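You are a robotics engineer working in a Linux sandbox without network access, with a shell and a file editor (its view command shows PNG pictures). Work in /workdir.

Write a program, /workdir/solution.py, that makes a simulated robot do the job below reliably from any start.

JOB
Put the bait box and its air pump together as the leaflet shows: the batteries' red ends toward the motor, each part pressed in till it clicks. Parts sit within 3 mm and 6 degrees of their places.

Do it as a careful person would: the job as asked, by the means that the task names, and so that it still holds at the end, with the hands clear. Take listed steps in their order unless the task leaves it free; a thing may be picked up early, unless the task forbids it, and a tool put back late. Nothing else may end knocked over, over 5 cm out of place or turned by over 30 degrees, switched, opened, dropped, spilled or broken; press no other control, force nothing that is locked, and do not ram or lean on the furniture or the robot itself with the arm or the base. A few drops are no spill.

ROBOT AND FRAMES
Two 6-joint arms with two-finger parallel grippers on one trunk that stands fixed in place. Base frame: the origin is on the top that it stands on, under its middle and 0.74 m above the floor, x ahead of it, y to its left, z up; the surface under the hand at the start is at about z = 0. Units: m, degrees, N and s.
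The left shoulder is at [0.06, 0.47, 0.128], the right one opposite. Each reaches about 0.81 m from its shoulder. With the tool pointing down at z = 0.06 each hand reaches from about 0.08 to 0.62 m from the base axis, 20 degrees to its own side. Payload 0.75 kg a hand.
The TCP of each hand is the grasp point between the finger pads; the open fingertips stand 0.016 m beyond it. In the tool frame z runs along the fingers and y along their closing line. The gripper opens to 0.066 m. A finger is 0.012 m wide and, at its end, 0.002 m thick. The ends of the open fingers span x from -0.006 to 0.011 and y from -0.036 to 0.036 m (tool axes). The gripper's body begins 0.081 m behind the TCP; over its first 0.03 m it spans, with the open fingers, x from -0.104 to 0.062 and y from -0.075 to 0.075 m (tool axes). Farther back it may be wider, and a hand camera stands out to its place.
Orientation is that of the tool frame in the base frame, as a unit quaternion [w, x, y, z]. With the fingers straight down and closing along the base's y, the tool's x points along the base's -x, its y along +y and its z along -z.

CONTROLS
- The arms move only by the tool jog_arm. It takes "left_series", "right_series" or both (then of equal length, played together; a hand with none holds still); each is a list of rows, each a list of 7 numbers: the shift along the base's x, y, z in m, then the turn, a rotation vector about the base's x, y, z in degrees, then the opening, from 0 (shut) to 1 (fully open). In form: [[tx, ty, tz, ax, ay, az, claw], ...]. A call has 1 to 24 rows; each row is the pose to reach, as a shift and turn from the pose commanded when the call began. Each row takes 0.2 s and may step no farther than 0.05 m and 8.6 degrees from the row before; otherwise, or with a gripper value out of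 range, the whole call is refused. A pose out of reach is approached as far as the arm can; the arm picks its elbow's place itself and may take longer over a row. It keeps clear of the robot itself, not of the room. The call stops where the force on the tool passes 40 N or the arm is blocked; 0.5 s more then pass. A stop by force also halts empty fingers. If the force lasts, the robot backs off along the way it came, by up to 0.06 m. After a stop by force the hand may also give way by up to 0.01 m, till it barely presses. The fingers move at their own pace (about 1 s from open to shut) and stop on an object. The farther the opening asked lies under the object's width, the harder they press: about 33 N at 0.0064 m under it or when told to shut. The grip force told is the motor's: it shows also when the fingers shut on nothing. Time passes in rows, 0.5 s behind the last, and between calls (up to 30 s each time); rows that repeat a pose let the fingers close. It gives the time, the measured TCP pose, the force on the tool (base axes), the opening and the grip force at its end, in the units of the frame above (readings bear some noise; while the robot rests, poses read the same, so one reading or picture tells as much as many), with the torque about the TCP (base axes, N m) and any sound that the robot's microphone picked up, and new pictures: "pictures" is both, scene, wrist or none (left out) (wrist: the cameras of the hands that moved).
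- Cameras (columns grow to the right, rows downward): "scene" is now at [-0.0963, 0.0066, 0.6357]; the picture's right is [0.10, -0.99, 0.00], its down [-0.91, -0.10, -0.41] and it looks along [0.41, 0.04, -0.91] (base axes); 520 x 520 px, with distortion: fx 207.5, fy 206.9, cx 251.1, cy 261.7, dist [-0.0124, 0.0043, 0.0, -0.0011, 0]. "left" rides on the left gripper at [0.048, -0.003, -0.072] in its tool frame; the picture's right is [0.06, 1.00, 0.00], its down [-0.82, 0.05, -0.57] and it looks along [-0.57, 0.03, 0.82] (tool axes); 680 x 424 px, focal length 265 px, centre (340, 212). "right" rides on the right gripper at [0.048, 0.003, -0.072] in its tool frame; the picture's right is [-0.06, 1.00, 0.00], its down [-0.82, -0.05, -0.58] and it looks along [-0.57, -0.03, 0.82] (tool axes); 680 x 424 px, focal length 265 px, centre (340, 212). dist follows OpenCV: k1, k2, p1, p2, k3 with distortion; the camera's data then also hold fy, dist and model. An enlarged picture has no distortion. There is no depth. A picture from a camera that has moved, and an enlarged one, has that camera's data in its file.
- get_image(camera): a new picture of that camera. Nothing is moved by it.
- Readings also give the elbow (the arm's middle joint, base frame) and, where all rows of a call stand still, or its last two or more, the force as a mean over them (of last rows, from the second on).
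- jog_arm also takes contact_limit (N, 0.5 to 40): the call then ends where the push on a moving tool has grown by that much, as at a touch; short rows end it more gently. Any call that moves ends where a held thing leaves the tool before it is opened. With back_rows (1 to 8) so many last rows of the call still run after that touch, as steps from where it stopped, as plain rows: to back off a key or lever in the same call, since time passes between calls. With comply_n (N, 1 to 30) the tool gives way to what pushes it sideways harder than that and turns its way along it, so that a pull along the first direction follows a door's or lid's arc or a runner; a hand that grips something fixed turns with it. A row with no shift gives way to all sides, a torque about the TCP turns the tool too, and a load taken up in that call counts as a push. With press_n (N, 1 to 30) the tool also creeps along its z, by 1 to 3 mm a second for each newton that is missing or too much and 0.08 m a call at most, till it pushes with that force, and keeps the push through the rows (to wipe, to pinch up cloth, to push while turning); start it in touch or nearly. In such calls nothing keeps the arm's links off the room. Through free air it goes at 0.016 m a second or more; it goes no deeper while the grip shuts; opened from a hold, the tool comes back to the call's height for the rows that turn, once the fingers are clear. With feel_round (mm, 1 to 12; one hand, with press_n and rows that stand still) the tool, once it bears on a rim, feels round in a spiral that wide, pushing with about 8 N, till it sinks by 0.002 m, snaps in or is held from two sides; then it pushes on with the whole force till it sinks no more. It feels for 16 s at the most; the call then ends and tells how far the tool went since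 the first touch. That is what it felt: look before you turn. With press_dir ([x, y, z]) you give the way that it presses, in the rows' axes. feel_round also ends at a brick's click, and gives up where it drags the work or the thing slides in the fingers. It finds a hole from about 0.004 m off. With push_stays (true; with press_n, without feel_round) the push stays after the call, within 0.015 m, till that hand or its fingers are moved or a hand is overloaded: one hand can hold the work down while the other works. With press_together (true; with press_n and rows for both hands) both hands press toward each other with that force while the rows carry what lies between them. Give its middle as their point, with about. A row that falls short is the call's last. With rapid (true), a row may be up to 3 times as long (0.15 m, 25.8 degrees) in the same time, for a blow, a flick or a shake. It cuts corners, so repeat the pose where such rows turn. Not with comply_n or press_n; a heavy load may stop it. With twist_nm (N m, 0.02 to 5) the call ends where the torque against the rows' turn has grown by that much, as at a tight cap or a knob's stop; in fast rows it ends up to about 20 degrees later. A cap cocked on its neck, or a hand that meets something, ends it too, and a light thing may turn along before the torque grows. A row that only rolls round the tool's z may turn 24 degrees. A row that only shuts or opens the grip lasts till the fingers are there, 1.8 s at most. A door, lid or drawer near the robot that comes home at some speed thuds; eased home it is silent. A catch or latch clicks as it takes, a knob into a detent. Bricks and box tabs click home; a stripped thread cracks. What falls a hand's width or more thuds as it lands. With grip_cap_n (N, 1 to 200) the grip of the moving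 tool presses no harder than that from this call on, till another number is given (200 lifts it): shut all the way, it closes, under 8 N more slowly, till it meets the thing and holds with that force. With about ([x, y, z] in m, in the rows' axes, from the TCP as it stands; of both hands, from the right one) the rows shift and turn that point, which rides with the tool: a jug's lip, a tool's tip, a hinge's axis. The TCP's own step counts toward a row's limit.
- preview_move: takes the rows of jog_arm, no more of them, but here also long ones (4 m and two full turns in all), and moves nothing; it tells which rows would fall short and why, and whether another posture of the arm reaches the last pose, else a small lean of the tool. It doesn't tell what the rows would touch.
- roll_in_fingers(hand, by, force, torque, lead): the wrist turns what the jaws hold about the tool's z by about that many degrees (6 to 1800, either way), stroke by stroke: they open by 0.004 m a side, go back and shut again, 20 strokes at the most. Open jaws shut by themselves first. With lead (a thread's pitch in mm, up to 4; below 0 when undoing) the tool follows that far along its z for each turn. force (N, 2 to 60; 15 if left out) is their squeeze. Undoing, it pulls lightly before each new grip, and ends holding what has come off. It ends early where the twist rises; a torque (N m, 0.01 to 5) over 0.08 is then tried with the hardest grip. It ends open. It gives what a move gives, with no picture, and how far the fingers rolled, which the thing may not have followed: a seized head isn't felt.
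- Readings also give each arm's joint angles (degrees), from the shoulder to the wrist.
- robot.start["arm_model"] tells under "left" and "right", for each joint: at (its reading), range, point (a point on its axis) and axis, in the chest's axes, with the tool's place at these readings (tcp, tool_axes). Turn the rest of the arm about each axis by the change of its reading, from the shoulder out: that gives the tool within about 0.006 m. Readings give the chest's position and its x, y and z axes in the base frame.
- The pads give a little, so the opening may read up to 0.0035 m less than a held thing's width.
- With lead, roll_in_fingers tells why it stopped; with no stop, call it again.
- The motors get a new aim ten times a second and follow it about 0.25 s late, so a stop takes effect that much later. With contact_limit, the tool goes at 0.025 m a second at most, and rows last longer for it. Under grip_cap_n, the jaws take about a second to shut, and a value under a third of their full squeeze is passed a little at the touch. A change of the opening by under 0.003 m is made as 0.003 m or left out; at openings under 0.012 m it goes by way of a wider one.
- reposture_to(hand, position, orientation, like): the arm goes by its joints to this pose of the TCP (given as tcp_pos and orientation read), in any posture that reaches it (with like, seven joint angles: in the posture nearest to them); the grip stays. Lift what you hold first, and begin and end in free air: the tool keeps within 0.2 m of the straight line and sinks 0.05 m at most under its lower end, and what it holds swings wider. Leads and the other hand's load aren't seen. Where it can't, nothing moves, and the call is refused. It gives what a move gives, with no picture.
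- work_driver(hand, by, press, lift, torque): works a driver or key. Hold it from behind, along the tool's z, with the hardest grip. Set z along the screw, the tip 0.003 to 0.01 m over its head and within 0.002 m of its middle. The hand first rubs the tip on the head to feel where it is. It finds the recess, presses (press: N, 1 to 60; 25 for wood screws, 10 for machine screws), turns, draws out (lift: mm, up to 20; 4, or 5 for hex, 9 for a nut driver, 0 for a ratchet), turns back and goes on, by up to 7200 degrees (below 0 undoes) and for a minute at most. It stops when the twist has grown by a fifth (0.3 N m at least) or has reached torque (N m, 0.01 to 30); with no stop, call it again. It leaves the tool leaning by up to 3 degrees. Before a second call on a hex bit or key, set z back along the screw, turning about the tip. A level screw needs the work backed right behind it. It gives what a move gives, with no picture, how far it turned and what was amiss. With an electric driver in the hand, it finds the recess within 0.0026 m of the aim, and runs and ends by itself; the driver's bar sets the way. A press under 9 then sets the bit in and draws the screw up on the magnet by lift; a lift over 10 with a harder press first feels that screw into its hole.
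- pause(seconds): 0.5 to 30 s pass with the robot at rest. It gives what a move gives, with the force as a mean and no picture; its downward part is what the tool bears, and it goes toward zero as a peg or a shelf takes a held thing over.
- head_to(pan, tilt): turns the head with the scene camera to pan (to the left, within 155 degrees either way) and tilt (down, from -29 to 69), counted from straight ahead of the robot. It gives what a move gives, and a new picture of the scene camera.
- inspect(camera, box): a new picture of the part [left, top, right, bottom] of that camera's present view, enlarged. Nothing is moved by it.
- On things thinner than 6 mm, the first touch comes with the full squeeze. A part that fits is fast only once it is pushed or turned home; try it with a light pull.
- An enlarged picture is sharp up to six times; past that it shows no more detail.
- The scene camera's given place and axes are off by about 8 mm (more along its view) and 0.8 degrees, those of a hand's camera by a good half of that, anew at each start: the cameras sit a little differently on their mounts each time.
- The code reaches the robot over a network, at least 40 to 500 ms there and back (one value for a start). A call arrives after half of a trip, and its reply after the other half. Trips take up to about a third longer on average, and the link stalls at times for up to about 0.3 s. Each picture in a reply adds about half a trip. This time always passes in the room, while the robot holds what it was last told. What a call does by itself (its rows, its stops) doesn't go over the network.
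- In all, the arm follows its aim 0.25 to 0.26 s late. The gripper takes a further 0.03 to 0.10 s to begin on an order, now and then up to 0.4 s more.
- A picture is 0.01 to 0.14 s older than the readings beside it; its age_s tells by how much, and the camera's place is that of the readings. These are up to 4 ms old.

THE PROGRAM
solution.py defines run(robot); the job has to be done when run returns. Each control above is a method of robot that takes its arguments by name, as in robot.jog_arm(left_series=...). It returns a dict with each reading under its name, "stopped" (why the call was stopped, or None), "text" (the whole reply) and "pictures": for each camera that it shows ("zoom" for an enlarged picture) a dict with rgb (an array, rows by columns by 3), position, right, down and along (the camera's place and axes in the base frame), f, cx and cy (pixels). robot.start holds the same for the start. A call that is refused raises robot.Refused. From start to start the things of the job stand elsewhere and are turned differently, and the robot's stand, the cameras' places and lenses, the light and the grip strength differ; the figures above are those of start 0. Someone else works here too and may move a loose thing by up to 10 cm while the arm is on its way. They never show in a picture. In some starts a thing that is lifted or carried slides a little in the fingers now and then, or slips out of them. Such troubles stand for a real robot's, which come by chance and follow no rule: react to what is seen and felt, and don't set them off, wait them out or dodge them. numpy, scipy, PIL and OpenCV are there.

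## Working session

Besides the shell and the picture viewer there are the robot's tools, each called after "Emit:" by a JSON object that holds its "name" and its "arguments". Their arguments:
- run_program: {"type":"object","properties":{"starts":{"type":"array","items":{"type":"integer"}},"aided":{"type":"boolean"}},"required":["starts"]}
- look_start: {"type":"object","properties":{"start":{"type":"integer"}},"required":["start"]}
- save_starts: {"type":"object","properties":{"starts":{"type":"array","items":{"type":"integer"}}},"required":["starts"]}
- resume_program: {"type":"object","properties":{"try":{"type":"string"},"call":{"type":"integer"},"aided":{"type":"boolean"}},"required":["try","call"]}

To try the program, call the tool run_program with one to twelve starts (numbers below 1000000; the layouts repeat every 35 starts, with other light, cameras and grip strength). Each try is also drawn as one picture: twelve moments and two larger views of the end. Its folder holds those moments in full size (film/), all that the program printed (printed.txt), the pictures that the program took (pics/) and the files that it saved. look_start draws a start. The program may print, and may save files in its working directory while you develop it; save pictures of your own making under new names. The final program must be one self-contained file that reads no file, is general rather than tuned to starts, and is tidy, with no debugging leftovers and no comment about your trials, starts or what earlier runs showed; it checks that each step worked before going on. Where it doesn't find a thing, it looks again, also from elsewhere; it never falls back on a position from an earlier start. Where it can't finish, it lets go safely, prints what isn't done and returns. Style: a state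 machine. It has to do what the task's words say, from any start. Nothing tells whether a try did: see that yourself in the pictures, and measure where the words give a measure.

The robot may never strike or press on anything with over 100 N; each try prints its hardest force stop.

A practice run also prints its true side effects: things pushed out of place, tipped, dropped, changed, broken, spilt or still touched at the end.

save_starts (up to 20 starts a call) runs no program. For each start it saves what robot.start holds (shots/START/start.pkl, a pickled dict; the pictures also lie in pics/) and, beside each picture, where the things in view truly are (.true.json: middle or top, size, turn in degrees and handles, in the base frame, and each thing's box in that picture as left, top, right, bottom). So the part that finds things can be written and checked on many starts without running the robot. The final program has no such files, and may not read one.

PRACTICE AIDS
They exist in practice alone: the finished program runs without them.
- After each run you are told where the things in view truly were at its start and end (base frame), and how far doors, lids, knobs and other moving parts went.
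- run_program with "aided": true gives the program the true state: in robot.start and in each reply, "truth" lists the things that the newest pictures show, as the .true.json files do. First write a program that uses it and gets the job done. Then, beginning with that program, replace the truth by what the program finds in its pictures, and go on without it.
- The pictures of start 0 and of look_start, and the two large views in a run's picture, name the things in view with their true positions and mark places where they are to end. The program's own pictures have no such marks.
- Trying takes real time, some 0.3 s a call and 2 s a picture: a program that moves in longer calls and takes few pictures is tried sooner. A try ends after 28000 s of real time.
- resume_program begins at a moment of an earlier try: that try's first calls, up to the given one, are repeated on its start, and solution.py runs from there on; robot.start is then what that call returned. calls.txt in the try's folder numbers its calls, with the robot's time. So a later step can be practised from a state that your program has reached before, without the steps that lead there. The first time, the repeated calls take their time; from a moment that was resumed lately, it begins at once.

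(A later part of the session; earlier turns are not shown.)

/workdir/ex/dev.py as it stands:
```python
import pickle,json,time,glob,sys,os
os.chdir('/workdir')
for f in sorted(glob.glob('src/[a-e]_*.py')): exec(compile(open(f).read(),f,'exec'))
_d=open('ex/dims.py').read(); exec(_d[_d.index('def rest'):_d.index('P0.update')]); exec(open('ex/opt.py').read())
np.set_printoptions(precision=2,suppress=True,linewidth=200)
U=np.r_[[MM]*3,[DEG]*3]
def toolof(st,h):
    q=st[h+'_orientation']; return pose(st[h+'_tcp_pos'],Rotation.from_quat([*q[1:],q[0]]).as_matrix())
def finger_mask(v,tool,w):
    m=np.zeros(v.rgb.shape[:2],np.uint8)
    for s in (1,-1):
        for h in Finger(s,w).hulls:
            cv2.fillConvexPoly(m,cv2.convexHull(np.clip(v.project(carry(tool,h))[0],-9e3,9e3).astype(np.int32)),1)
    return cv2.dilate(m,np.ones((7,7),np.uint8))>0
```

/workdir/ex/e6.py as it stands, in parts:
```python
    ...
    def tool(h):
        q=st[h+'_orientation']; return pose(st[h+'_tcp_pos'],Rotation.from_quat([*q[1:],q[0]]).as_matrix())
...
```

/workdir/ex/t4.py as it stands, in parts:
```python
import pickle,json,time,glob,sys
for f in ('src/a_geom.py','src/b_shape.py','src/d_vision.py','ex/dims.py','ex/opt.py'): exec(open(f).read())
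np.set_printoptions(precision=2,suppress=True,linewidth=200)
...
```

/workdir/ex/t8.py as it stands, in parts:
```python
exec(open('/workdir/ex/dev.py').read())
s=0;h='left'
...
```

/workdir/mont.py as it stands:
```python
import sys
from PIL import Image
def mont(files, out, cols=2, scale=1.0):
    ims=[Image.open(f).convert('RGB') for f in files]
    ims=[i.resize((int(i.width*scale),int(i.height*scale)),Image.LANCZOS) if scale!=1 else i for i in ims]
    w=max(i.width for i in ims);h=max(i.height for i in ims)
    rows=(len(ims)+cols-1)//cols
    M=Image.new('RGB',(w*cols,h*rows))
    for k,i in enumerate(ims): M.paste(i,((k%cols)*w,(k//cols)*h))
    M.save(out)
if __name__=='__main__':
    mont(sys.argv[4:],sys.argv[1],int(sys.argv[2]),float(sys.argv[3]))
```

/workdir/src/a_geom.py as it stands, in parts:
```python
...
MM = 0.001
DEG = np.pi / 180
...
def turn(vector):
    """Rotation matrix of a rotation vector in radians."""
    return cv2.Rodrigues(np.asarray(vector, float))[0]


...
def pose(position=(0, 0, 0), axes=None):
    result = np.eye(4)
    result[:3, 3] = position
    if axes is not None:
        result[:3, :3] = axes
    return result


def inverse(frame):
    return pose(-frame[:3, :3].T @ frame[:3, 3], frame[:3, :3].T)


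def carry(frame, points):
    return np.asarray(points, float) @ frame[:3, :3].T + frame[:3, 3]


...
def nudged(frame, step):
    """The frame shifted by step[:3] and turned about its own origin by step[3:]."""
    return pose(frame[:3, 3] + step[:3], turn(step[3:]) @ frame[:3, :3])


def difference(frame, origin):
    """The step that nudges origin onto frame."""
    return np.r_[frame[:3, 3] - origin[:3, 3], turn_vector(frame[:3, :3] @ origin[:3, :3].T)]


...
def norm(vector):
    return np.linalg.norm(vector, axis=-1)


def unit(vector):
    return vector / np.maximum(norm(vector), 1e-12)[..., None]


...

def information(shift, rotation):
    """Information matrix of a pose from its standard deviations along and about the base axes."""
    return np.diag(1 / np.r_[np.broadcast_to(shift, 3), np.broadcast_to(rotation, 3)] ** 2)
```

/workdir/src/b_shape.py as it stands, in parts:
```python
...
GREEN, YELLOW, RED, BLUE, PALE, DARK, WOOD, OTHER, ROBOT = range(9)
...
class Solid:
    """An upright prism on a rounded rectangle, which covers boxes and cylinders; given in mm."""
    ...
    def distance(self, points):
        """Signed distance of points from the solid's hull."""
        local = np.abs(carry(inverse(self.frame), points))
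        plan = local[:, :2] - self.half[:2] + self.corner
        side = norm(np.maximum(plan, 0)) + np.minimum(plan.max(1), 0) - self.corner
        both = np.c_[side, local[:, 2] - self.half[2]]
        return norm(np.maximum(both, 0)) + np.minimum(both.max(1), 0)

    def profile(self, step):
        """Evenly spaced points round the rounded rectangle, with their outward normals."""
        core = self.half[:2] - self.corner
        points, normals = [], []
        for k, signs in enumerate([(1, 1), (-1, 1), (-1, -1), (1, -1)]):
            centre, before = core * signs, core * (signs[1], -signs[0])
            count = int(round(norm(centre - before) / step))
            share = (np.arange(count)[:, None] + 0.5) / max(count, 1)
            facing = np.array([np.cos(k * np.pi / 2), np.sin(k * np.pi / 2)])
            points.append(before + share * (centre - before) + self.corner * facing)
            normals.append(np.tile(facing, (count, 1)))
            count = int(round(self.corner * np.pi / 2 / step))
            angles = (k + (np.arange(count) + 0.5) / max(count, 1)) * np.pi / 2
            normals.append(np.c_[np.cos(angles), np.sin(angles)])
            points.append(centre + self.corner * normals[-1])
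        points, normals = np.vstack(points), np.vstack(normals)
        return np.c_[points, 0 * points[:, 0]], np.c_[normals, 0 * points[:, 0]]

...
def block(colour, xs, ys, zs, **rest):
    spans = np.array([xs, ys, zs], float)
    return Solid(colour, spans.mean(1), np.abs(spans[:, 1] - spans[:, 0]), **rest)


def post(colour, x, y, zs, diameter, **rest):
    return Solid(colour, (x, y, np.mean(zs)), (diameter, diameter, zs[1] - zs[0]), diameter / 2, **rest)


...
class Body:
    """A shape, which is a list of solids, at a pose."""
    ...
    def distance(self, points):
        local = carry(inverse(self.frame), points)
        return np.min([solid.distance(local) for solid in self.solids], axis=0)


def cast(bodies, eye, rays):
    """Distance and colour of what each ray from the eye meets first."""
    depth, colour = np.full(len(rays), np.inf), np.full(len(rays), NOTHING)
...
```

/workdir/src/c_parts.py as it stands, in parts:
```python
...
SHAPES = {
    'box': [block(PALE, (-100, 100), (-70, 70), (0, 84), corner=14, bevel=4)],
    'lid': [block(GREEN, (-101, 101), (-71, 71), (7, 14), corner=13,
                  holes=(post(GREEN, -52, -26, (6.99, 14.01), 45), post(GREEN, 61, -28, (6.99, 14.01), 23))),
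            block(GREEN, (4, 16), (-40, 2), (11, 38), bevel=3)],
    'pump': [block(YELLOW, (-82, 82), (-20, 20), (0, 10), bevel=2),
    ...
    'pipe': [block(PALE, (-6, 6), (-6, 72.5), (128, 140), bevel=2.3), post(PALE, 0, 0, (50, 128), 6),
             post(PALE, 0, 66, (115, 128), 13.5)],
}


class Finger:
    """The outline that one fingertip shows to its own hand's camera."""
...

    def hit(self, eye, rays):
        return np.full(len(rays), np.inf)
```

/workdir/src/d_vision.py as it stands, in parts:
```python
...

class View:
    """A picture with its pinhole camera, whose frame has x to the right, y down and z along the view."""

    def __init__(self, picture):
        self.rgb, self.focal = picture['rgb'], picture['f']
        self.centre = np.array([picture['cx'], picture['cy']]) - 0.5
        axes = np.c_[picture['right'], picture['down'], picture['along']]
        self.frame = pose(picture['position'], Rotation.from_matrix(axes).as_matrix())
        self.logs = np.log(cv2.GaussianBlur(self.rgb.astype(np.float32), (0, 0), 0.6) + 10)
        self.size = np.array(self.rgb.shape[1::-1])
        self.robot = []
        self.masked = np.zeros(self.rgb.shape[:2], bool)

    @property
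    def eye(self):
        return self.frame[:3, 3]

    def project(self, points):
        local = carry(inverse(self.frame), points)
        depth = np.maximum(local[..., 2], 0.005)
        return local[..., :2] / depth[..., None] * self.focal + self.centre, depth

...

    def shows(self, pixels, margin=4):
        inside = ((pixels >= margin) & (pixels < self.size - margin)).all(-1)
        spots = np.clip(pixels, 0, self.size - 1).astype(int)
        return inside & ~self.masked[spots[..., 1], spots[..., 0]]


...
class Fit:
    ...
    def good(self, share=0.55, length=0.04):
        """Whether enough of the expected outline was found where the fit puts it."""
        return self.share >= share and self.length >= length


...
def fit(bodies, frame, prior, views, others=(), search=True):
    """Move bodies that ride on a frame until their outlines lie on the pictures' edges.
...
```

```bash
cd /workdir; head -40 runs/009_start0/printed.txt
```

```text
big 5.4 [70.4, 23.9, 0.0, 66.0, 0.2, 90.2, 0.4] [-0.8   1.9  -0.9   0.04  0.25 -0.05] [-5.0, 13.9, -4.4] [-0.22, -0.17, 0.02]
  p 6.5 [70.4, 24.1, 0.0, 65.7, 0.2, 90.3, 0.4] [-0.6   1.1  -1.2   0.04  0.25 -0.05] [-4.0, 13.5, -3.2] [-0.24, -0.13, -0.02]
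  p 7.7 [70.4, 24.1, 0.0, 65.7, 0.2, 90.3, 0.4] [-0.5   0.9  -1.1  -0.03  0.16 -0.05] [-5.0, 11.5, -3.5] [-0.25, -0.14, -0.02]
  p 8.8 [70.4, 24.1, 0.0, 65.7, 0.2, 90.3, 0.4] [-0.5   0.8  -1.   -0.03  0.16 -0.05] [-2.6, 11.3, -3.8] [-0.21, -0.13, -0.01]
  p 10.0 [70.4, 24.1, 0.0, 65.6, 0.2, 90.3, 0.4] [-0.5   0.7  -1.   -0.03  0.16 -0.05] [-2.3, 9.7, -3.0] [-0.22, -0.09, 0.03]
-0.005 10.8 [70.4, 24.1, 0.0, 65.9, 0.2, 89.7, 0.4] [-0.2  -0.6  -2.5  -0.35  0.1  -0.05] [1.7, -2.0, 4.9] [0.3, 0.07, 0.0]
  p 11.9 [70.4, 24.2, 0.0, 66.2, 0.2, 89.5, 0.3] [ 0.   -0.1  -4.1  -0.19  0.13 -0.05] [1.1, -3.2, 4.2] [0.25, 0.06, 0.02]
  p 13.1 [70.4, 24.2, 0.0, 66.2, 0.2, 89.5, 0.3] [ 0.    0.   -4.3  -0.19  0.13 -0.05] [-0.6, 1.1, 1.9] [0.18, 0.01, 0.01]
  p 14.2 [70.4, 24.2, 0.0, 66.2, 0.2, 89.5, 0.3] [ 0.    0.   -4.5  -0.19  0.13 -0.05] [-0.2, 0.7, 1.4] [0.17, 0.0, 0.03]
-0.01 15.0 [70.4, 24.2, 0.0, 67.0, 0.2, 88.6, 0.3] [-0.2  -0.3  -8.6  -0.35  0.1  -0.05] [1.0, -2.8, 3.8] [0.3, 0.06, 0.01]
  p 16.2 [70.4, 24.2, 0.0, 67.0, 0.2, 88.6, 0.3] [-0.2  -0.3  -9.   -0.19  0.13 -0.05] [-0.5, -3.3, 4.6] [0.28, 0.07, 0.04]
  p 17.3 [70.4, 24.2, 0.0, 67.1, 0.2, 88.6, 0.3] [ 0.1  -0.5  -9.1  -0.19  0.13 -0.05] [0.6, -2.5, 3.7] [0.23, 0.03, 0.03]
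  p 18.4 [70.4, 24.2, 0.0, 67.1, 0.2, 88.6, 0.3] [ 0.1  -0.4  -9.3  -0.19  0.13 -0.05] [0.0, -1.4, 4.2] [0.2, 0.06, -0.02]
-0.015 19.4 [70.4, 24.2, 0.0, 67.8, 0.2, 87.7, 0.3] [  0.3   -0.7  -13.4   -0.35   0.1   -0.05] [1.5, -3.1, 4.2] [0.3, 0.05, 0.0]
  p 20.5 [70.3, 24.2, 0.0, 68.1, 0.2, 87.6, 0.3] [  0.    -0.2  -14.7   -0.19   0.13  -0.05] [1.8, -3.1, 4.0] [0.25, 0.09, 0.01]
  p 21.7 [70.3, 24.3, 0.0, 68.1, 0.2, 87.5, 0.3] [  0.    -0.1  -15.    -0.19   0.13  -0.05] [1.1, -2.8, 3.6] [0.2, 0.06, 0.0]
  p 22.8 [70.3, 24.3, 0.0, 68.1, 0.2, 87.5, 0.3] [  0.     0.   -15.2   -0.19   0.13  -0.05] [0.2, -1.6, 4.5] [0.2, 0.06, 0.01]
-0.01 23.6 [70.3, 24.3, 0.0, 68.0, 0.2, 88.0, 0.3] [ -0.4    1.1  -14.6    0.13   0.19  -0.05] [-4.5, 11.0, -4.4] [-0.26, -0.08, 0.0]
  p 24.8 [70.3, 24.3, 0.0, 67.9, 0.2, 88.1, 0.3] [ -0.4    1.   -14.5    0.13   0.19  -0.05] [-3.5, 9.6, -4.6] [-0.23, -0.11, 0.01]
  p 25.9 [70.3, 24.3, 0.0, 67.9, 0.2, 88.1, 0.3] [ -0.3    0.9  -14.3    0.13   0.19  -0.05] [-3.2, 8.8, -3.8] [-0.22, -0.11, 0.01]
  p 27.0 [70.3, 24.3, 0.0, 67.9, 0.2, 88.1, 0.3] [ -0.2    0.8  -14.2    0.13   0.19  -0.05] [-3.5, 7.7, -2.6] [-0.2, -0.13, 0.03]
-0.005 27.9 [70.3, 24.3, 0.0, 66.9, 0.2, 89.1, 0.3] [-0.1   0.8  -9.6   0.2   0.28 -0.05] [-4.2, 11.0, -5.3] [-0.29, -0.11, 0.02]
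  p 29.0 [70.3, 24.3, 0.0, 66.9, 0.2, 89.1, 0.3] [ 0.    0.7  -9.3   0.2   0.28 -0.05] [-4.1, 8.7, -4.4] [-0.23, -0.11, 0.07]
  p 30.1 [70.3, 24.3, 0.0, 66.8, 0.2, 89.2, 0.3] [ 0.1   0.6  -9.1   0.2   0.28 -0.05] [-3.5, 8.8, -3.7] [-0.25, -0.12, 0.01]
  p 31.3 [70.3, 24.3, 0.0, 66.8, 0.2, 89.2, 0.3] [ 0.1   0.8  -8.8   0.13  0.19 -0.05] [-3.2, 9.3, -3.7] [-0.21, -0.11, -0.03]
0 32.1 [70.3, 24.3, 0.0, 65.9, 0.2, 90.1, 0.3] [ 0.    0.7  -4.4   0.2   0.28 -0.05] [-4.3, 10.1, -3.8] [-0.24, -0.11, 0.01]
  p 33.3 [70.3, 24.4, 0.0, 65.9, 0.2, 90.1, 0.3] [ 0.    0.7  -4.2   0.2   0.28 -0.05] [-2.8, 9.7, -5.3] [-0.2, -0.11, 0.03]
  p 34.4 [70.3, 24.4, 0.0, 65.8, 0.2, 90.1, 0.2] [ 0.    0.6  -4.    0.2   0.28 -0.05] [-4.1, 8.8, -4.3] [-0.22, -0.09, 0.04]
  p 35.5 [70.3, 24.4, 0.0, 65.8, 0.2, 90.1, 0.2] [ 0.1   0.5  -3.9   0.13  0.19 -0.05] [-3.5, 8.9, -3.9] [-0.19, -0.08, 0.01]
0.005 36.4 [70.3, 24.4, 0.0, 65.3, 0.2, 90.9, 0.2] [ 0.    1.5  -1.1   0.42  0.4  -0.05] [-3.6, 8.0, -5.5] [-0.24, -0.13, 0.0]
  p 37.5 [70.3, 24.4, 0.0, 65.2, 0.2, 91.0, 0.2] [ 0.    1.4  -0.8   0.42  0.4  -0.05] [-2.9, 7.4, -4.9] [-0.27, -0.1, 0.02]
  p 38.6 [70.3, 24.4, 0.0, 65.2, 0.2, 91.0, 0.2] [ 0.1   1.3  -0.6   0.42  0.4  -0.05] [-2.7, 7.5, -3.6] [-0.22, -0.11, 0.03]
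  p 39.8 [70.3, 24.4, 0.0, 65.1, 0.2, 91.0, 0.2] [ 0.2   1.2  -0.6   0.42  0.4  -0.05] [-1.9, 6.3, -3.6] [-0.21, -0.09, 0.0]
0.01 40.6 [70.3, 24.4, 0.0, 64.1, 0.2, 91.9, 0.2] [ 0.3   1.1   4.8   0.36  0.31 -0.05] [-4.1, 9.9, -4.5] [-0.24, -0.11, 0.01]
  p 41.8 [70.3, 24.4, 0.0, 64.0, 0.2, 92.0, 0.2] [ 0.4   1.1   5.1   0.2   0.28 -0.05] [-3.1, 9.1, -5.2] [-0.21, -0.1, 0.0]
  p 42.9 [70.3, 24.4, 0.0, 64.0, 0.2, 92.0, 0.2] [ 0.4   1.    5.3   0.2   0.28 -0.05] [-3.0, 8.6, -5.2] [-0.2, -0.1, 0.0]
  p 44.0 [70.3, 24.4, 0.0, 63.9, 0.2, 92.0, 0.2] [ 0.3   0.6   5.6   0.2   0.28 -0.05] [-2.9, 7.2, -3.7] [-0.23, -0.08, 0.02]
hold 45.2 [70.3, 24.4, 0.0, 63.9, 0.2, 92.0, 0.2] [ 0.3   0.5   5.8   0.2   0.28 -0.05] [-3.3, 7.4, -3.9] [-0.23, -0.09, 0.0]
clock: 45.2
left_tcp_pos: [0.2203, 0.0205, 0.1858]
```

```bash
cd /workdir && cp src/e_kin.py ex/old_kin.py && cat > src/e_kin.py <<'EOF'


# ---------------------------------------------------------------- what is believed about poses

class Belief:
    """One Kalman filter over all links: the arms' errors, the cameras' mounts and the poses of the things."""

    def __init__(self):
        self.links, self.covariance = [], np.zeros((0, 0))

    def enrol(self, link):
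        self.links.append(link)
        self.covariance = np.pad(self.covariance, (0, 6))
        return slice(len(self.covariance) - 6, len(self.covariance))

    def correct(self, slopes, prior, step, evidence):
        """Take in a fit that began with this prior and moved by this step."""
        gain = self.covariance @ slopes.T @ prior
        self.covariance -= gain @ (np.linalg.inv(prior) - np.linalg.inv(prior + evidence)) @ gain.T
        self.covariance = (self.covariance + self.covariance.T) / 2
        for link in self.links:
            error = gain[link.rows] @ step
            link.place = link.place @ pose(error[:3], turn(error[3:]))


class Link:
    """A frame that hangs at an uncertain place on its parent and may move on from there in a known way."""

    def __init__(self, belief, parent, place, covariance):
        self.belief, self.motion = belief, pose()
        self.rows = belief.enrol(self)
        self.hang(parent, place, covariance)

    def hang(self, parent, place, covariance):
        """Forget the old place; the covariance is given in the parent's axes."""
        self.parent, self.place = parent, place
        self.fade(0.0)
        self.loosen(covariance)

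    def fade(self, memory):
        self.belief.covariance[self.rows] *= memory
        self.belief.covariance[:, self.rows] *= memory

    def loosen(self, covariance):
        axes = np.kron(np.eye(2), self.place[:3, :3])
        self.belief.covariance[self.rows, self.rows] += axes.T @ covariance @ axes

    @property
    def origin(self):
        return self.parent.frame @ self.place if self.parent else self.place

    @property
    def frame(self):
        return self.origin @ self.motion

    def slopes(self, pivot):
        """How a point that rides on the link shifts, and the link turns, with each error of the belief."""
        result = self.parent.slopes(pivot) if self.parent else np.zeros((6, len(self.belief.covariance)))
        origin = self.origin
        axes = origin[:3, :3]
        result[:, self.rows] = np.block([[axes, np.cross(axes.T, pivot - origin[:3, 3]).T], [0 * axes, axes]])
        return result


class Thing(Link):
    """A part or an obstacle. Its parent is a hand, the part that it sits in, or None on the table."""

    def __init__(self, belief, name):
        super().__init__(belief, None, pose(), spread(0, 0))
        self.name, self.found, self.seated = name, False, False

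    @property
    def body(self):
        return Body(self.name, SHAPES[self.name], self.frame)


# ---------------------------------------------------------------- arm kinematics

DOWN = np.diag([-1.0, 1.0, -1.0])


def pointing(yaw, pitch=0.0):
    """Tool axes: fingers down, then leaned by pitch about the closing line, then turned by yaw."""
    return turn(yaw * Z) @ turn(-pitch * Y) @ DOWN


class Kinematics:
    """The ideal arm: swing, shoulder, elbow, forearm roll, wrist pitch and spin, sized by the robot's own model."""
    AXES = (Z, Y, Y, Z, Y, Z)

    def __init__(self, model, chest):
        joints = [0, 1, 3, 4, 5, 6]
        shoulder, elbow, wrist = np.array(model['point'])[[1, 3, 5]]
        self.shoulder = shoulder + chest
        self.upper, self.fore, self.hand = norm(np.diff([shoulder, elbow, wrist, model['tcp']], axis=0))
        outward = np.cross(model['axis'][1], Z)
        crank = np.arctan2((elbow - shoulder) @ outward, (elbow - shoulder)[2]) - model['at'][1] * DEG
        self.limits = np.radians(model['range'])[joints] + crank * np.c_[[0, 1, -1, 0, 0, 0]]
        self.places = [pose(self.shoulder), pose(), pose(self.upper * Z), pose(self.fore * Z), pose(), pose(self.hand * Z)]

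    def forward(self, angles):
        """The frames of the six links, the last of which is the tool's."""
        steps = [place @ pose(axes=turn(axis * angle)) for place, axis, angle in zip(self.places, self.AXES, angles)]
        return list(itertools.accumulate(steps, np.matmul))

    def solve(self, tools):
        """Joint angles for tool poses, elbow up and wrist unflipped, and the reach that the arm has to spare."""
        fingers, closing = tools[..., :3, 2], tools[..., :3, 1]
        wrist = tools[..., :3, 3] - self.hand * fingers - self.shoulder
        swing, flat, span = np.arctan2(wrist[..., 1], wrist[..., 0]), norm(wrist[..., :2]), norm(wrist)
        lift = np.arccos(np.clip((self.upper ** 2 + span ** 2 - self.fore ** 2) / (2 * self.upper * span), -1, 1))
        bend = np.arccos(np.clip((span ** 2 - self.upper ** 2 - self.fore ** 2) / (2 * self.upper * self.fore), -1, 1))
        upper = np.arctan2(flat, wrist[..., 2]) - lift
        across = np.stack([-np.sin(swing), np.cos(swing), 0 * swing], -1)
        along = np.stack([np.sin(upper + bend) * np.cos(swing), np.sin(upper + bend) * np.sin(swing),
                          np.cos(upper + bend)], -1)
        hinge = unit(np.cross(along, fingers))
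        roll = np.arctan2((np.cross(across, hinge) * along).sum(-1), (across * hinge).sum(-1))
        spin = np.arctan2((np.cross(hinge, closing) * fingers).sum(-1), (hinge * closing).sum(-1))
        pitch = np.arccos(np.clip((along * fingers).sum(-1), -1, 1))
        return np.stack([swing, upper, bend, roll, pitch, spin], -1), self.upper + self.fore - span
EOF
python3 - <<'EOF'
import re
s=open('/workdir/src/a_geom.py').read()
i=s.index('def information')
s=s[:i]+'''def spread(shift, rotation):
    """Covariance of a pose from its standard deviations along and about the axes."""
    return np.diag(np.r_[np.broadcast_to(shift, 3), np.broadcast_to(rotation, 3)] ** 2.0)
'''
open('/workdir/src/a_geom.py','w').write(s)
d=open('/workdir/ex/dev.py').read()
d=d.replace("glob.glob('src/[a-e]_*.py')","glob.glob('src/[a-z]_*.py')")+"\ndef information(a,b): return np.linalg.inv(spread(a,b))\n"
open('/workdir/ex/dev.py','w').write(d)
EOF
cat > ex/t9.py <<'EOF'
exec(open('/workdir/ex/dev.py').read())
st=pickle.load(open('shots/3/start.pkl','rb'))
for h in ('left','right'):
    K=Kinematics(st['arm_model'][h],np.array(st['chest position'])); T=toolof(st,h); q,sp=K.solve(T)
    print(q/DEG,st[h+'_joint angles'],difference(K.forward(q)[-1],T)/U,K.limits.T/DEG, K.shoulder)
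    v=View(st['pictures'][h]); print((inverse(T)@v.frame)*1000)
print(st.keys()); print(st['pictures']['left']['position'],st['pictures']['left']['right'])
d=pickle.load(open('runs/005_start0/pipe0.pkl','rb')); z=pickle.load(open('runs/005_start0/pipe0z.pkl','rb'))
for p in (d['pic'],z['pic']): print({k:v for k,v in p.items() if k!='rgb'})
EOF
python3 ex/t9.py; python3 mont.py v/a.png 2 1 runs/005_start0/pipe{0,1,2,3}z.png runs/005_start0/{gr0,gr1}.png runs/006_start0/{g0z,g1z}.png
```

```text
[-55.83  56.72   4.65   0.09 119.55 -55.45] [55.8, 46.8, 0.0, 13.2, 0.0, 121.0, 55.5] [ 0. -0. -0. -0. -0.  0.] [[-175.    -92.78   -9.22 -175.   -105.   -175.  ]
 [ 175.     81.22  166.78  175.    126.    175.  ]] [0.06 0.47 0.13]
[[  60.66 -817.14 -573.24   46.45]
 [ 998.16   49.61   34.91   -3.58]
 [  -0.08 -574.3   818.65  -71.39]
 [   0.      0.      0.   1000.  ]]
[ 50.11  17.34  59.99  -0.11 103.33  49.85] [50.0, 6.2, 0.0, 71.1, 0.0, 103.5, 49.8] [ 0.  0.  0. -0.  0.  0.] [[-175.    -92.78   -9.22 -175.   -105.   -175.  ]
 [ 175.     81.22  166.78  175.    126.    175.  ]] [ 0.06 -0.47  0.13]
[[ -60.87 -817.55 -572.64   48.02]
 [ 998.15  -49.36  -35.64    4.26]
 [   0.87 -573.75  819.03  -72.86]
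 [   0.      0.      0.   1000.  ]]
dict_keys(['stopped', 'text', 'clock', 'left_tcp_pos', 'left_orientation', 'left_force', 'left_ft_torque', 'left_grip_width', 'left_gripper_force', 'left_joint angles', 'left_elbow', 'right_tcp_pos', 'right_orientation', 'right_force', 'right_ft_torque', 'right_grip_width', 'right_gripper_force', 'right_joint angles', 'right_elbow', 'chest position', 'chest axes', 'head pan, tilt', 'pictures', 'arm_model'])
[0.3  0.04 0.31] [-0.05  1.    0.01]
{'position': array([ 0.39, -0.53,  0.13]), 'right': array([-0.96,  0.28,  0.08]), 'down': array([-0.  , -0.28,  0.96]), 'along': array([0.29, 0.92, 0.27]), 'f': 265.2, 'cx': 340.0, 'cy': 212.0, 'age_s': 0.089}
{'position': array([ 0.39, -0.53,  0.13]), 'right': array([-0.96,  0.28,  0.08]), 'down': array([-0.  , -0.28,  0.96]), 'along': array([0.29, 0.92, 0.27]), 'f': 548.1, 'cx': 355.5, 'cy': 438.2, 'age_s': 0.089}
```

View /workdir/v/a.png

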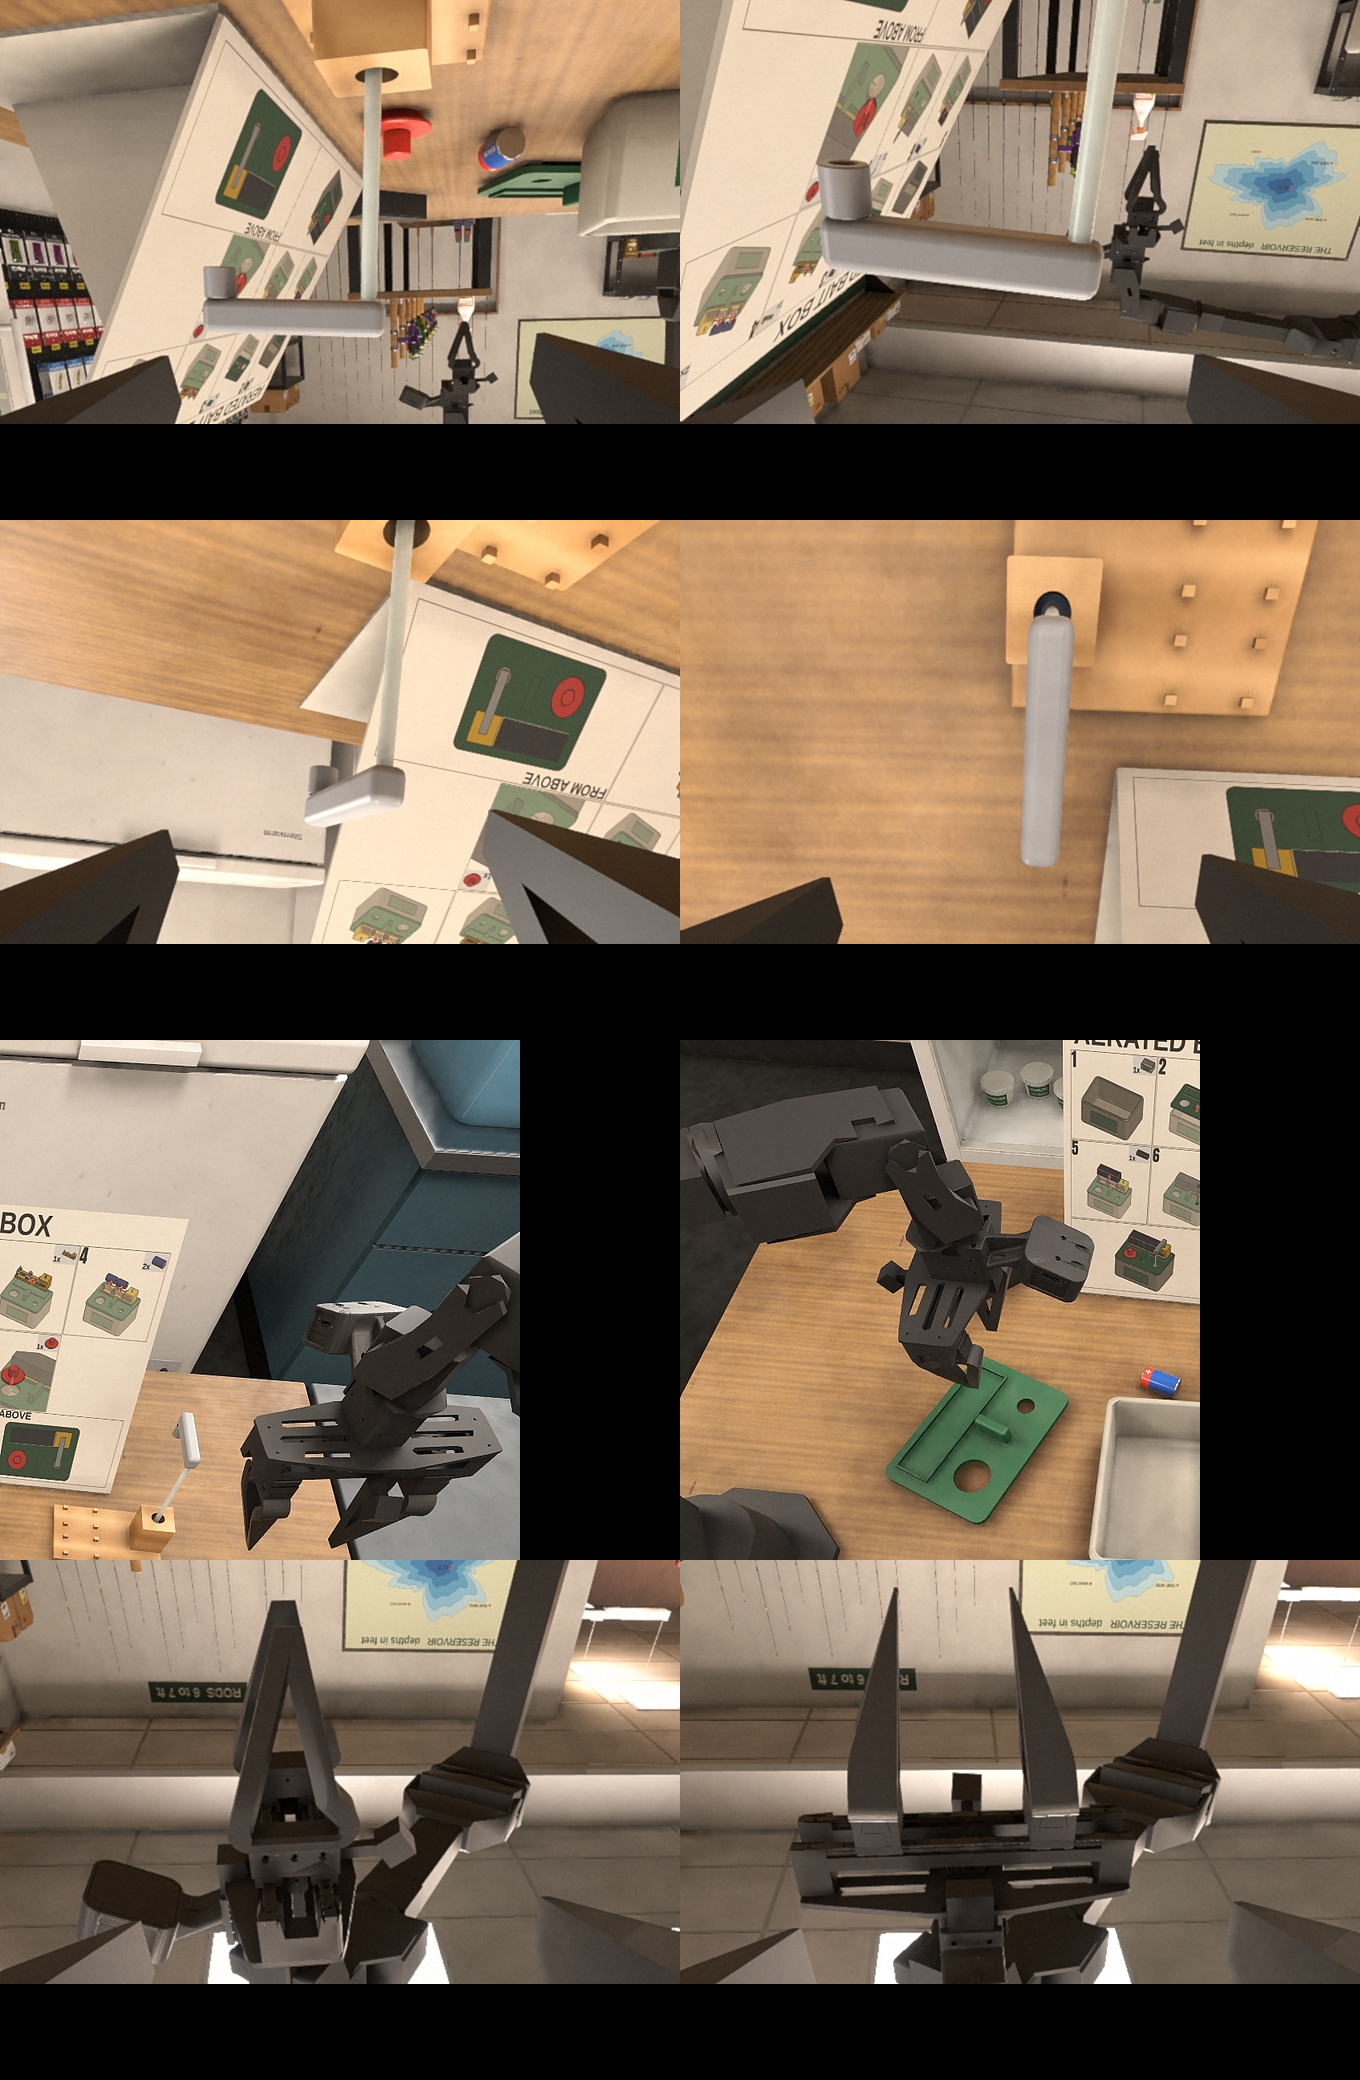

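```bash
cd /workdir && python3 - <<'EOF'
s=open('src/b_shape.py').read()
s=s.replace('''    def profile(self, step):''','''    def shell(self, step=0.014):
        """Points spread over the faces of the solid's bounding box."""
        ticks = [np.linspace(-half, half, int(np.ceil(2 * half / step)) + 1) for half in self.half]
        grid = np.array(list(itertools.product(*ticks)))
        return carry(self.frame, grid[(np.abs(grid) > self.half - 1e-6).any(1)])

    def profile(self, step):''')
s=s.replace('''        return np.min([solid.distance(local) for solid in self.solids], axis=0)
''','''        return np.min([solid.distance(local) for solid in self.solids], axis=0)

    def shell(self):
        return carry(self.frame, np.vstack([solid.shell() for solid in self.solids]))
''')
open('src/b_shape.py','w').write(s)
s=open('src/c_parts.py').read()
s=s.replace('''             post(PALE, 0, 66, (115, 128), 13.5)],
}
''','''             post(PALE, 0, 66, (115, 128), 13.5), post(DARK, 0, 0, (0, 25), 16, traced=False)],
    'stand': [block(WOOD, (-120, 20), (-45, 45), (0, 14)), block(WOOD, (-20, 20), (-20, 20), (0, 50))],
    'leaflet': [Solid(PALE, (0, 70, 133), (420, 4, 302), axes=turn(-28 * DEG * X))],
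}

HAND = [block(ROBOT, (-22, 26), (-75, 75), (-112, -76)), block(ROBOT, (-104, -22), (-22, 22), (-135, -81)),
        block(ROBOT, (26, 62), (-10, 10), (-92, -62)), block(ROBOT, (-32, 32), (-32, 32), (-215, -112))]
FIXTURES = [Body('pole', [post(ROBOT, -8, 0, (0, 400), 84)]),
            *(Body('mount', [post(ROBOT, 60, y, (0, 25), 200), post(ROBOT, 60, y, (25, 150), 140)]) for y in (470, -470))]
''')
s=s.replace('''    def hit(self, eye, rays):
        return np.full(len(rays), np.inf)
''','''    def hit(self, eye, rays):
        return np.full(len(rays), np.inf)

    def shell(self):
        tip, root = self.hulls[0][:4], self.hulls[0][[4, 6, 5, 7]]
        return np.vstack([tip + share * (root - tip) for share in np.linspace(0, 1.2, 10)])
''')
open('src/c_parts.py','w').write(s)
EOF
cat > src/f_arm.py <<'EOF'


# ---------------------------------------------------------------- the robot

OPEN = 0.066
SLACK = spread(0.7 * MM, 0.2 * DEG)
AS_LENGTH = np.array([1, 1, 1, 0.2, 0.2, 0.2])


class Trouble(Exception):
    """A step did not go as planned."""


def quaternion_pose(position, wxyz):
    return pose(position, Rotation.from_quat(np.roll(wxyz, -1)).as_matrix())


class Arm:
    """One arm with its gripper and camera. Goals are true poses; the belief turns them into readings."""

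    def __init__(self, rig, side):
        self.rig, self.side, start = rig, side, rig.robot.start
        self.kinematics = Kinematics(start['arm_model'][side], np.array(start['chest position']))
        doubts = [spread(2.5 * MM, (0.4 + 0.6 * Z) * DEG)]
        doubts += [spread(0.3 * MM, (0.1 + offset * axis) * DEG)
                   for offset, axis in zip((0.6, 0.6, 3.5, 3.5, 3.5), Kinematics.AXES[1:])]
        self.joints = []
        for place, doubt in zip(self.kinematics.places, doubts):
            self.joints.append(Link(rig.belief, self.joints[-1] if self.joints else None, place, doubt))
        self.tool = Link(rig.belief, self.joints[-1], pose(), SLACK)
        self.reading = quaternion_pose(self.read('tcp_pos'), self.read('orientation'))
        mount = inverse(self.reading) @ camera_frame(start['pictures'][side])
        self.camera = Link(rig.belief, self.tool, mount, spread(3.5 * MM, 0.5 * DEG))
        self.opening, self.load, self.angles = OPEN, None, None
        self.track()

    def read(self, name):
        return self.rig.readings[f'{self.side}_{name}']

    def track(self):
        """Follow the readings. What the joint errors don't explain is forgotten as the hand moves on."""
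        reading = quaternion_pose(self.read('tcp_pos'), self.read('orientation'))
        memory = np.exp(-norm(difference(reading, self.reading) * AS_LENGTH) / 0.15)
        self.reading, self.angles = reading, self.kinematics.solve(reading)[0]
        for joint, axis, angle in zip(self.joints, Kinematics.AXES, self.angles):
            joint.motion = pose(axes=turn(axis * angle))
        self.tool.place = nudged(pose(), memory * difference(self.tool.place, pose()))
        self.tool.fade(memory)
        self.tool.loosen((1 - memory ** 2) * SLACK)

    def links_at(self, angles):
        """The true frames of the links at these joint readings."""
        return chain([joint.place for joint in self.joints], angles)

    def reading_for(self, goal):
        reading = goal
        for _ in range(4):
            reading = reading @ inverse(self.links_at(self.kinematics.solve(reading)[0])[-1] @ self.tool.place) @ goal
        return reading

    def fingers(self, opening=None):
        opening = self.read('grip_width') if opening is None else opening
        return [Finger(side, opening) for side in (1, -1)]

    def bodies(self):
        """A rough model of the arm, for what it hides in a picture."""
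        width = self.read('grip_width') / MM / 2
        fingers = [block(ROBOT, xs, (side * width, side * (width + thick)), zs) for side in (1, -1)
                   for xs, thick, zs in (((-8, 12), 7, (-4, 16)), ((-18, 18), 16, (-30, -4)), ((-28, 30), 27, (-76, -30)))]
        beam = [block(ROBOT, (-45, 45), (-45, 45), (-40, 335))]
        return [Body('hand', HAND + fingers, self.tool.frame), *(Body('arm', beam, self.joints[k].frame) for k in (1, 2))]

    def jog(self, readings, **options):
        """Pass through these readings; returns the last reply, which tells if the arm was stopped."""
        origin = self.reading
        for first in range(0, len(readings), 24):
            part = readings[first:first + 24]
            rows = [[*map(float, difference(frame, origin) / (1, 1, 1, DEG, DEG, DEG)), self.opening / OPEN] for frame in part]
            reply, origin = self.rig.call('jog_arm', **{f'{self.side}_series': rows}, **options), part[-1]
            if reply['stopped']:
                break
        return reply

    def move(self, goal, pace=0.02, **options):
        """Go along a straight line."""
        step = difference(self.reading_for(goal), self.reading)
        count = int(max(norm(step[:3]) / pace, norm(step[3:]) / (5 * DEG))) + 1
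        return self.jog([nudged(self.reading, step * (k + 1) / count) for k in range(count)], **options)

    def settle(self, goal, sideways=0.5 * MM, upright=3 * MM, angle=0.5 * DEG):
        """Work against the joints' friction till the hand is at the goal."""
        for _ in range(8):
            error = difference(goal, self.tool.frame)
            if norm(error[:2]) < sideways and abs(error[2]) < upright and norm(error[3:]) < angle:
                return True
            if self.move(goal)['stopped']:
                break
        return False

    def grip(self, opening):
        self.opening = float(np.clip(opening, 0, OPEN))
        self.jog([self.reading])


class Rig:
    """The robot, its latest readings and the belief."""

    def __init__(self, robot):
        self.robot, self.readings, self.belief = robot, dict(robot.start), Belief()
        self.arms = [Arm(self, side) for side in ('left', 'right')]
        self.scene = Link(self.belief, None, pose(), spread(0, 0))
        self.sounds = []

    def call(self, control, **arguments):
        reply = getattr(self.robot, control)(**arguments)
        self.readings.update(reply)
        for arm in self.arms:
            arm.track()
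        return reply

    def turn_head(self, pan, tilt):
        picture = self.call('head_to', pan=pan, tilt=tilt)['pictures']['scene']
        self.scene.hang(None, camera_frame(picture), spread(10 * MM, 0.8 * DEG))
        self.overview = View(picture, self.scene)

    def hand_view(self, arm):
        view = View(self.call('get_image', camera=arm.side)['pictures'][arm.side], arm.camera)
        view.robot = [body for other in self.arms if other is not arm for body in other.bodies()]
        for finger in arm.fingers():
            for hull in finger.hulls:
                view.mask(carry(arm.tool.frame, hull))
        return view

    def scene_view(self, points, margin=8):
        """An enlarged scene picture that covers these points."""
        self.overview.frame = self.scene.frame
        pixels, size = self.overview.project(points)[0], self.overview.size
        half = np.clip(np.ptp(pixels, axis=0).max() / 2 + margin, size.min() / 12, size.min() / 2)
        centre = np.clip((pixels.min(0) + pixels.max(0)) / 2, half, size - half)
        box = [int(value) for value in np.r_[centre - half, centre + half]]
        view = View(self.call('inspect', camera='scene', box=box)['pictures']['zoom'], self.scene)
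        view.robot = [body for arm in self.arms for body in arm.bodies()]
        return view

    def measure(self, link, body, view, others, share=0.6, length=0.035):
        """Fit a body that rides on a link to a view, and learn from the fit if it is a good one."""
        view.frame, pivot = view.camera.frame, body.frame[:3, 3]
        slopes = link.slopes(pivot) - view.camera.slopes(pivot)
        noise = spread(0.2 * MM, 0.12 * DEG)
        noise[:3, :3] += np.outer(pivot - view.eye, pivot - view.eye) * 0.005 ** 2
        prior = np.linalg.inv(slopes @ self.belief.covariance @ slopes.T + noise)
        result = fit([body], body.frame, prior, [view], others)
        if result.good(share, length):
            self.belief.correct(slopes, prior, difference(result.frame, body.frame), result.evidence)
            view.frame = view.camera.frame
        return result
EOF
python3 - <<'EOF'
s=open('/workdir/src/e_kin.py').read()
s=s.replace('''class Kinematics:
''','''def chain(places, angles):
    """The frames of an arm's six links, the last of which is the tool's."""
    steps = [place @ pose(axes=turn(axis * angle)) for place, axis, angle in zip(places, Kinematics.AXES, angles)]
    return list(itertools.accumulate(steps, np.matmul))


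class Kinematics:
''')
a=s.index('    def forward(self'); b=s.index('    def solve(self')
s=s[:a]+s[b:]
open('/workdir/src/e_kin.py','w').write(s)
s=open('/workdir/src/d_vision.py').read()
s=s.replace('''class View:
    """A picture with its pinhole camera, whose frame has x to the right, y down and z along the view."""

    def __init__(self, picture):
        self.rgb, self.focal = picture['rgb'], picture['f']
        self.centre = np.array([picture['cx'], picture['cy']]) - 0.5
        axes = np.c_[picture['right'], picture['down'], picture['along']]
        self.frame = pose(picture['position'], Rotation.from_matrix(axes).as_matrix())
''','''def camera_frame(picture):
    """The camera's pose as read, with x to the right, y down and z along the view."""
    axes = np.c_[picture['right'], picture['down'], picture['along']]
    return pose(picture['position'], Rotation.from_matrix(axes).as_matrix())


class View:
    """A picture, and the link that stands for its pinhole camera."""

    def __init__(self, picture, camera):
        self.rgb, self.focal = picture['rgb'], picture['f']
        self.centre = np.array([picture['cx'], picture['cy']]) - 0.5
        self.camera, self.frame = camera, camera.frame
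''')
s=s.replace('''        self.masked = np.zeros(self.rgb.shape[:2], bool)
''','''        self.masked = np.zeros(self.rgb.shape[:2], np.uint8)
''')
s=s.replace('''    def shows(self, pixels, margin=4):''','''    def mask(self, points):
        """Leave out the part of the picture that the hull of these points covers."""
        hull = cv2.convexHull(np.clip(self.project(points)[0], -9000, 9000).astype(np.int32))
        cv2.fillConvexPoly(self.masked, hull, 1)
        cv2.polylines(self.masked, [hull], True, 1, 7)

    def shows(self, pixels, margin=4):''')
s=s.replace("inside & ~self.masked[spots[..., 1], spots[..., 0]]","inside & (self.masked[spots[..., 1], spots[..., 0]] == 0)")
open('/workdir/src/d_vision.py','w').write(s)
EOF
```

```text
(no output)
```

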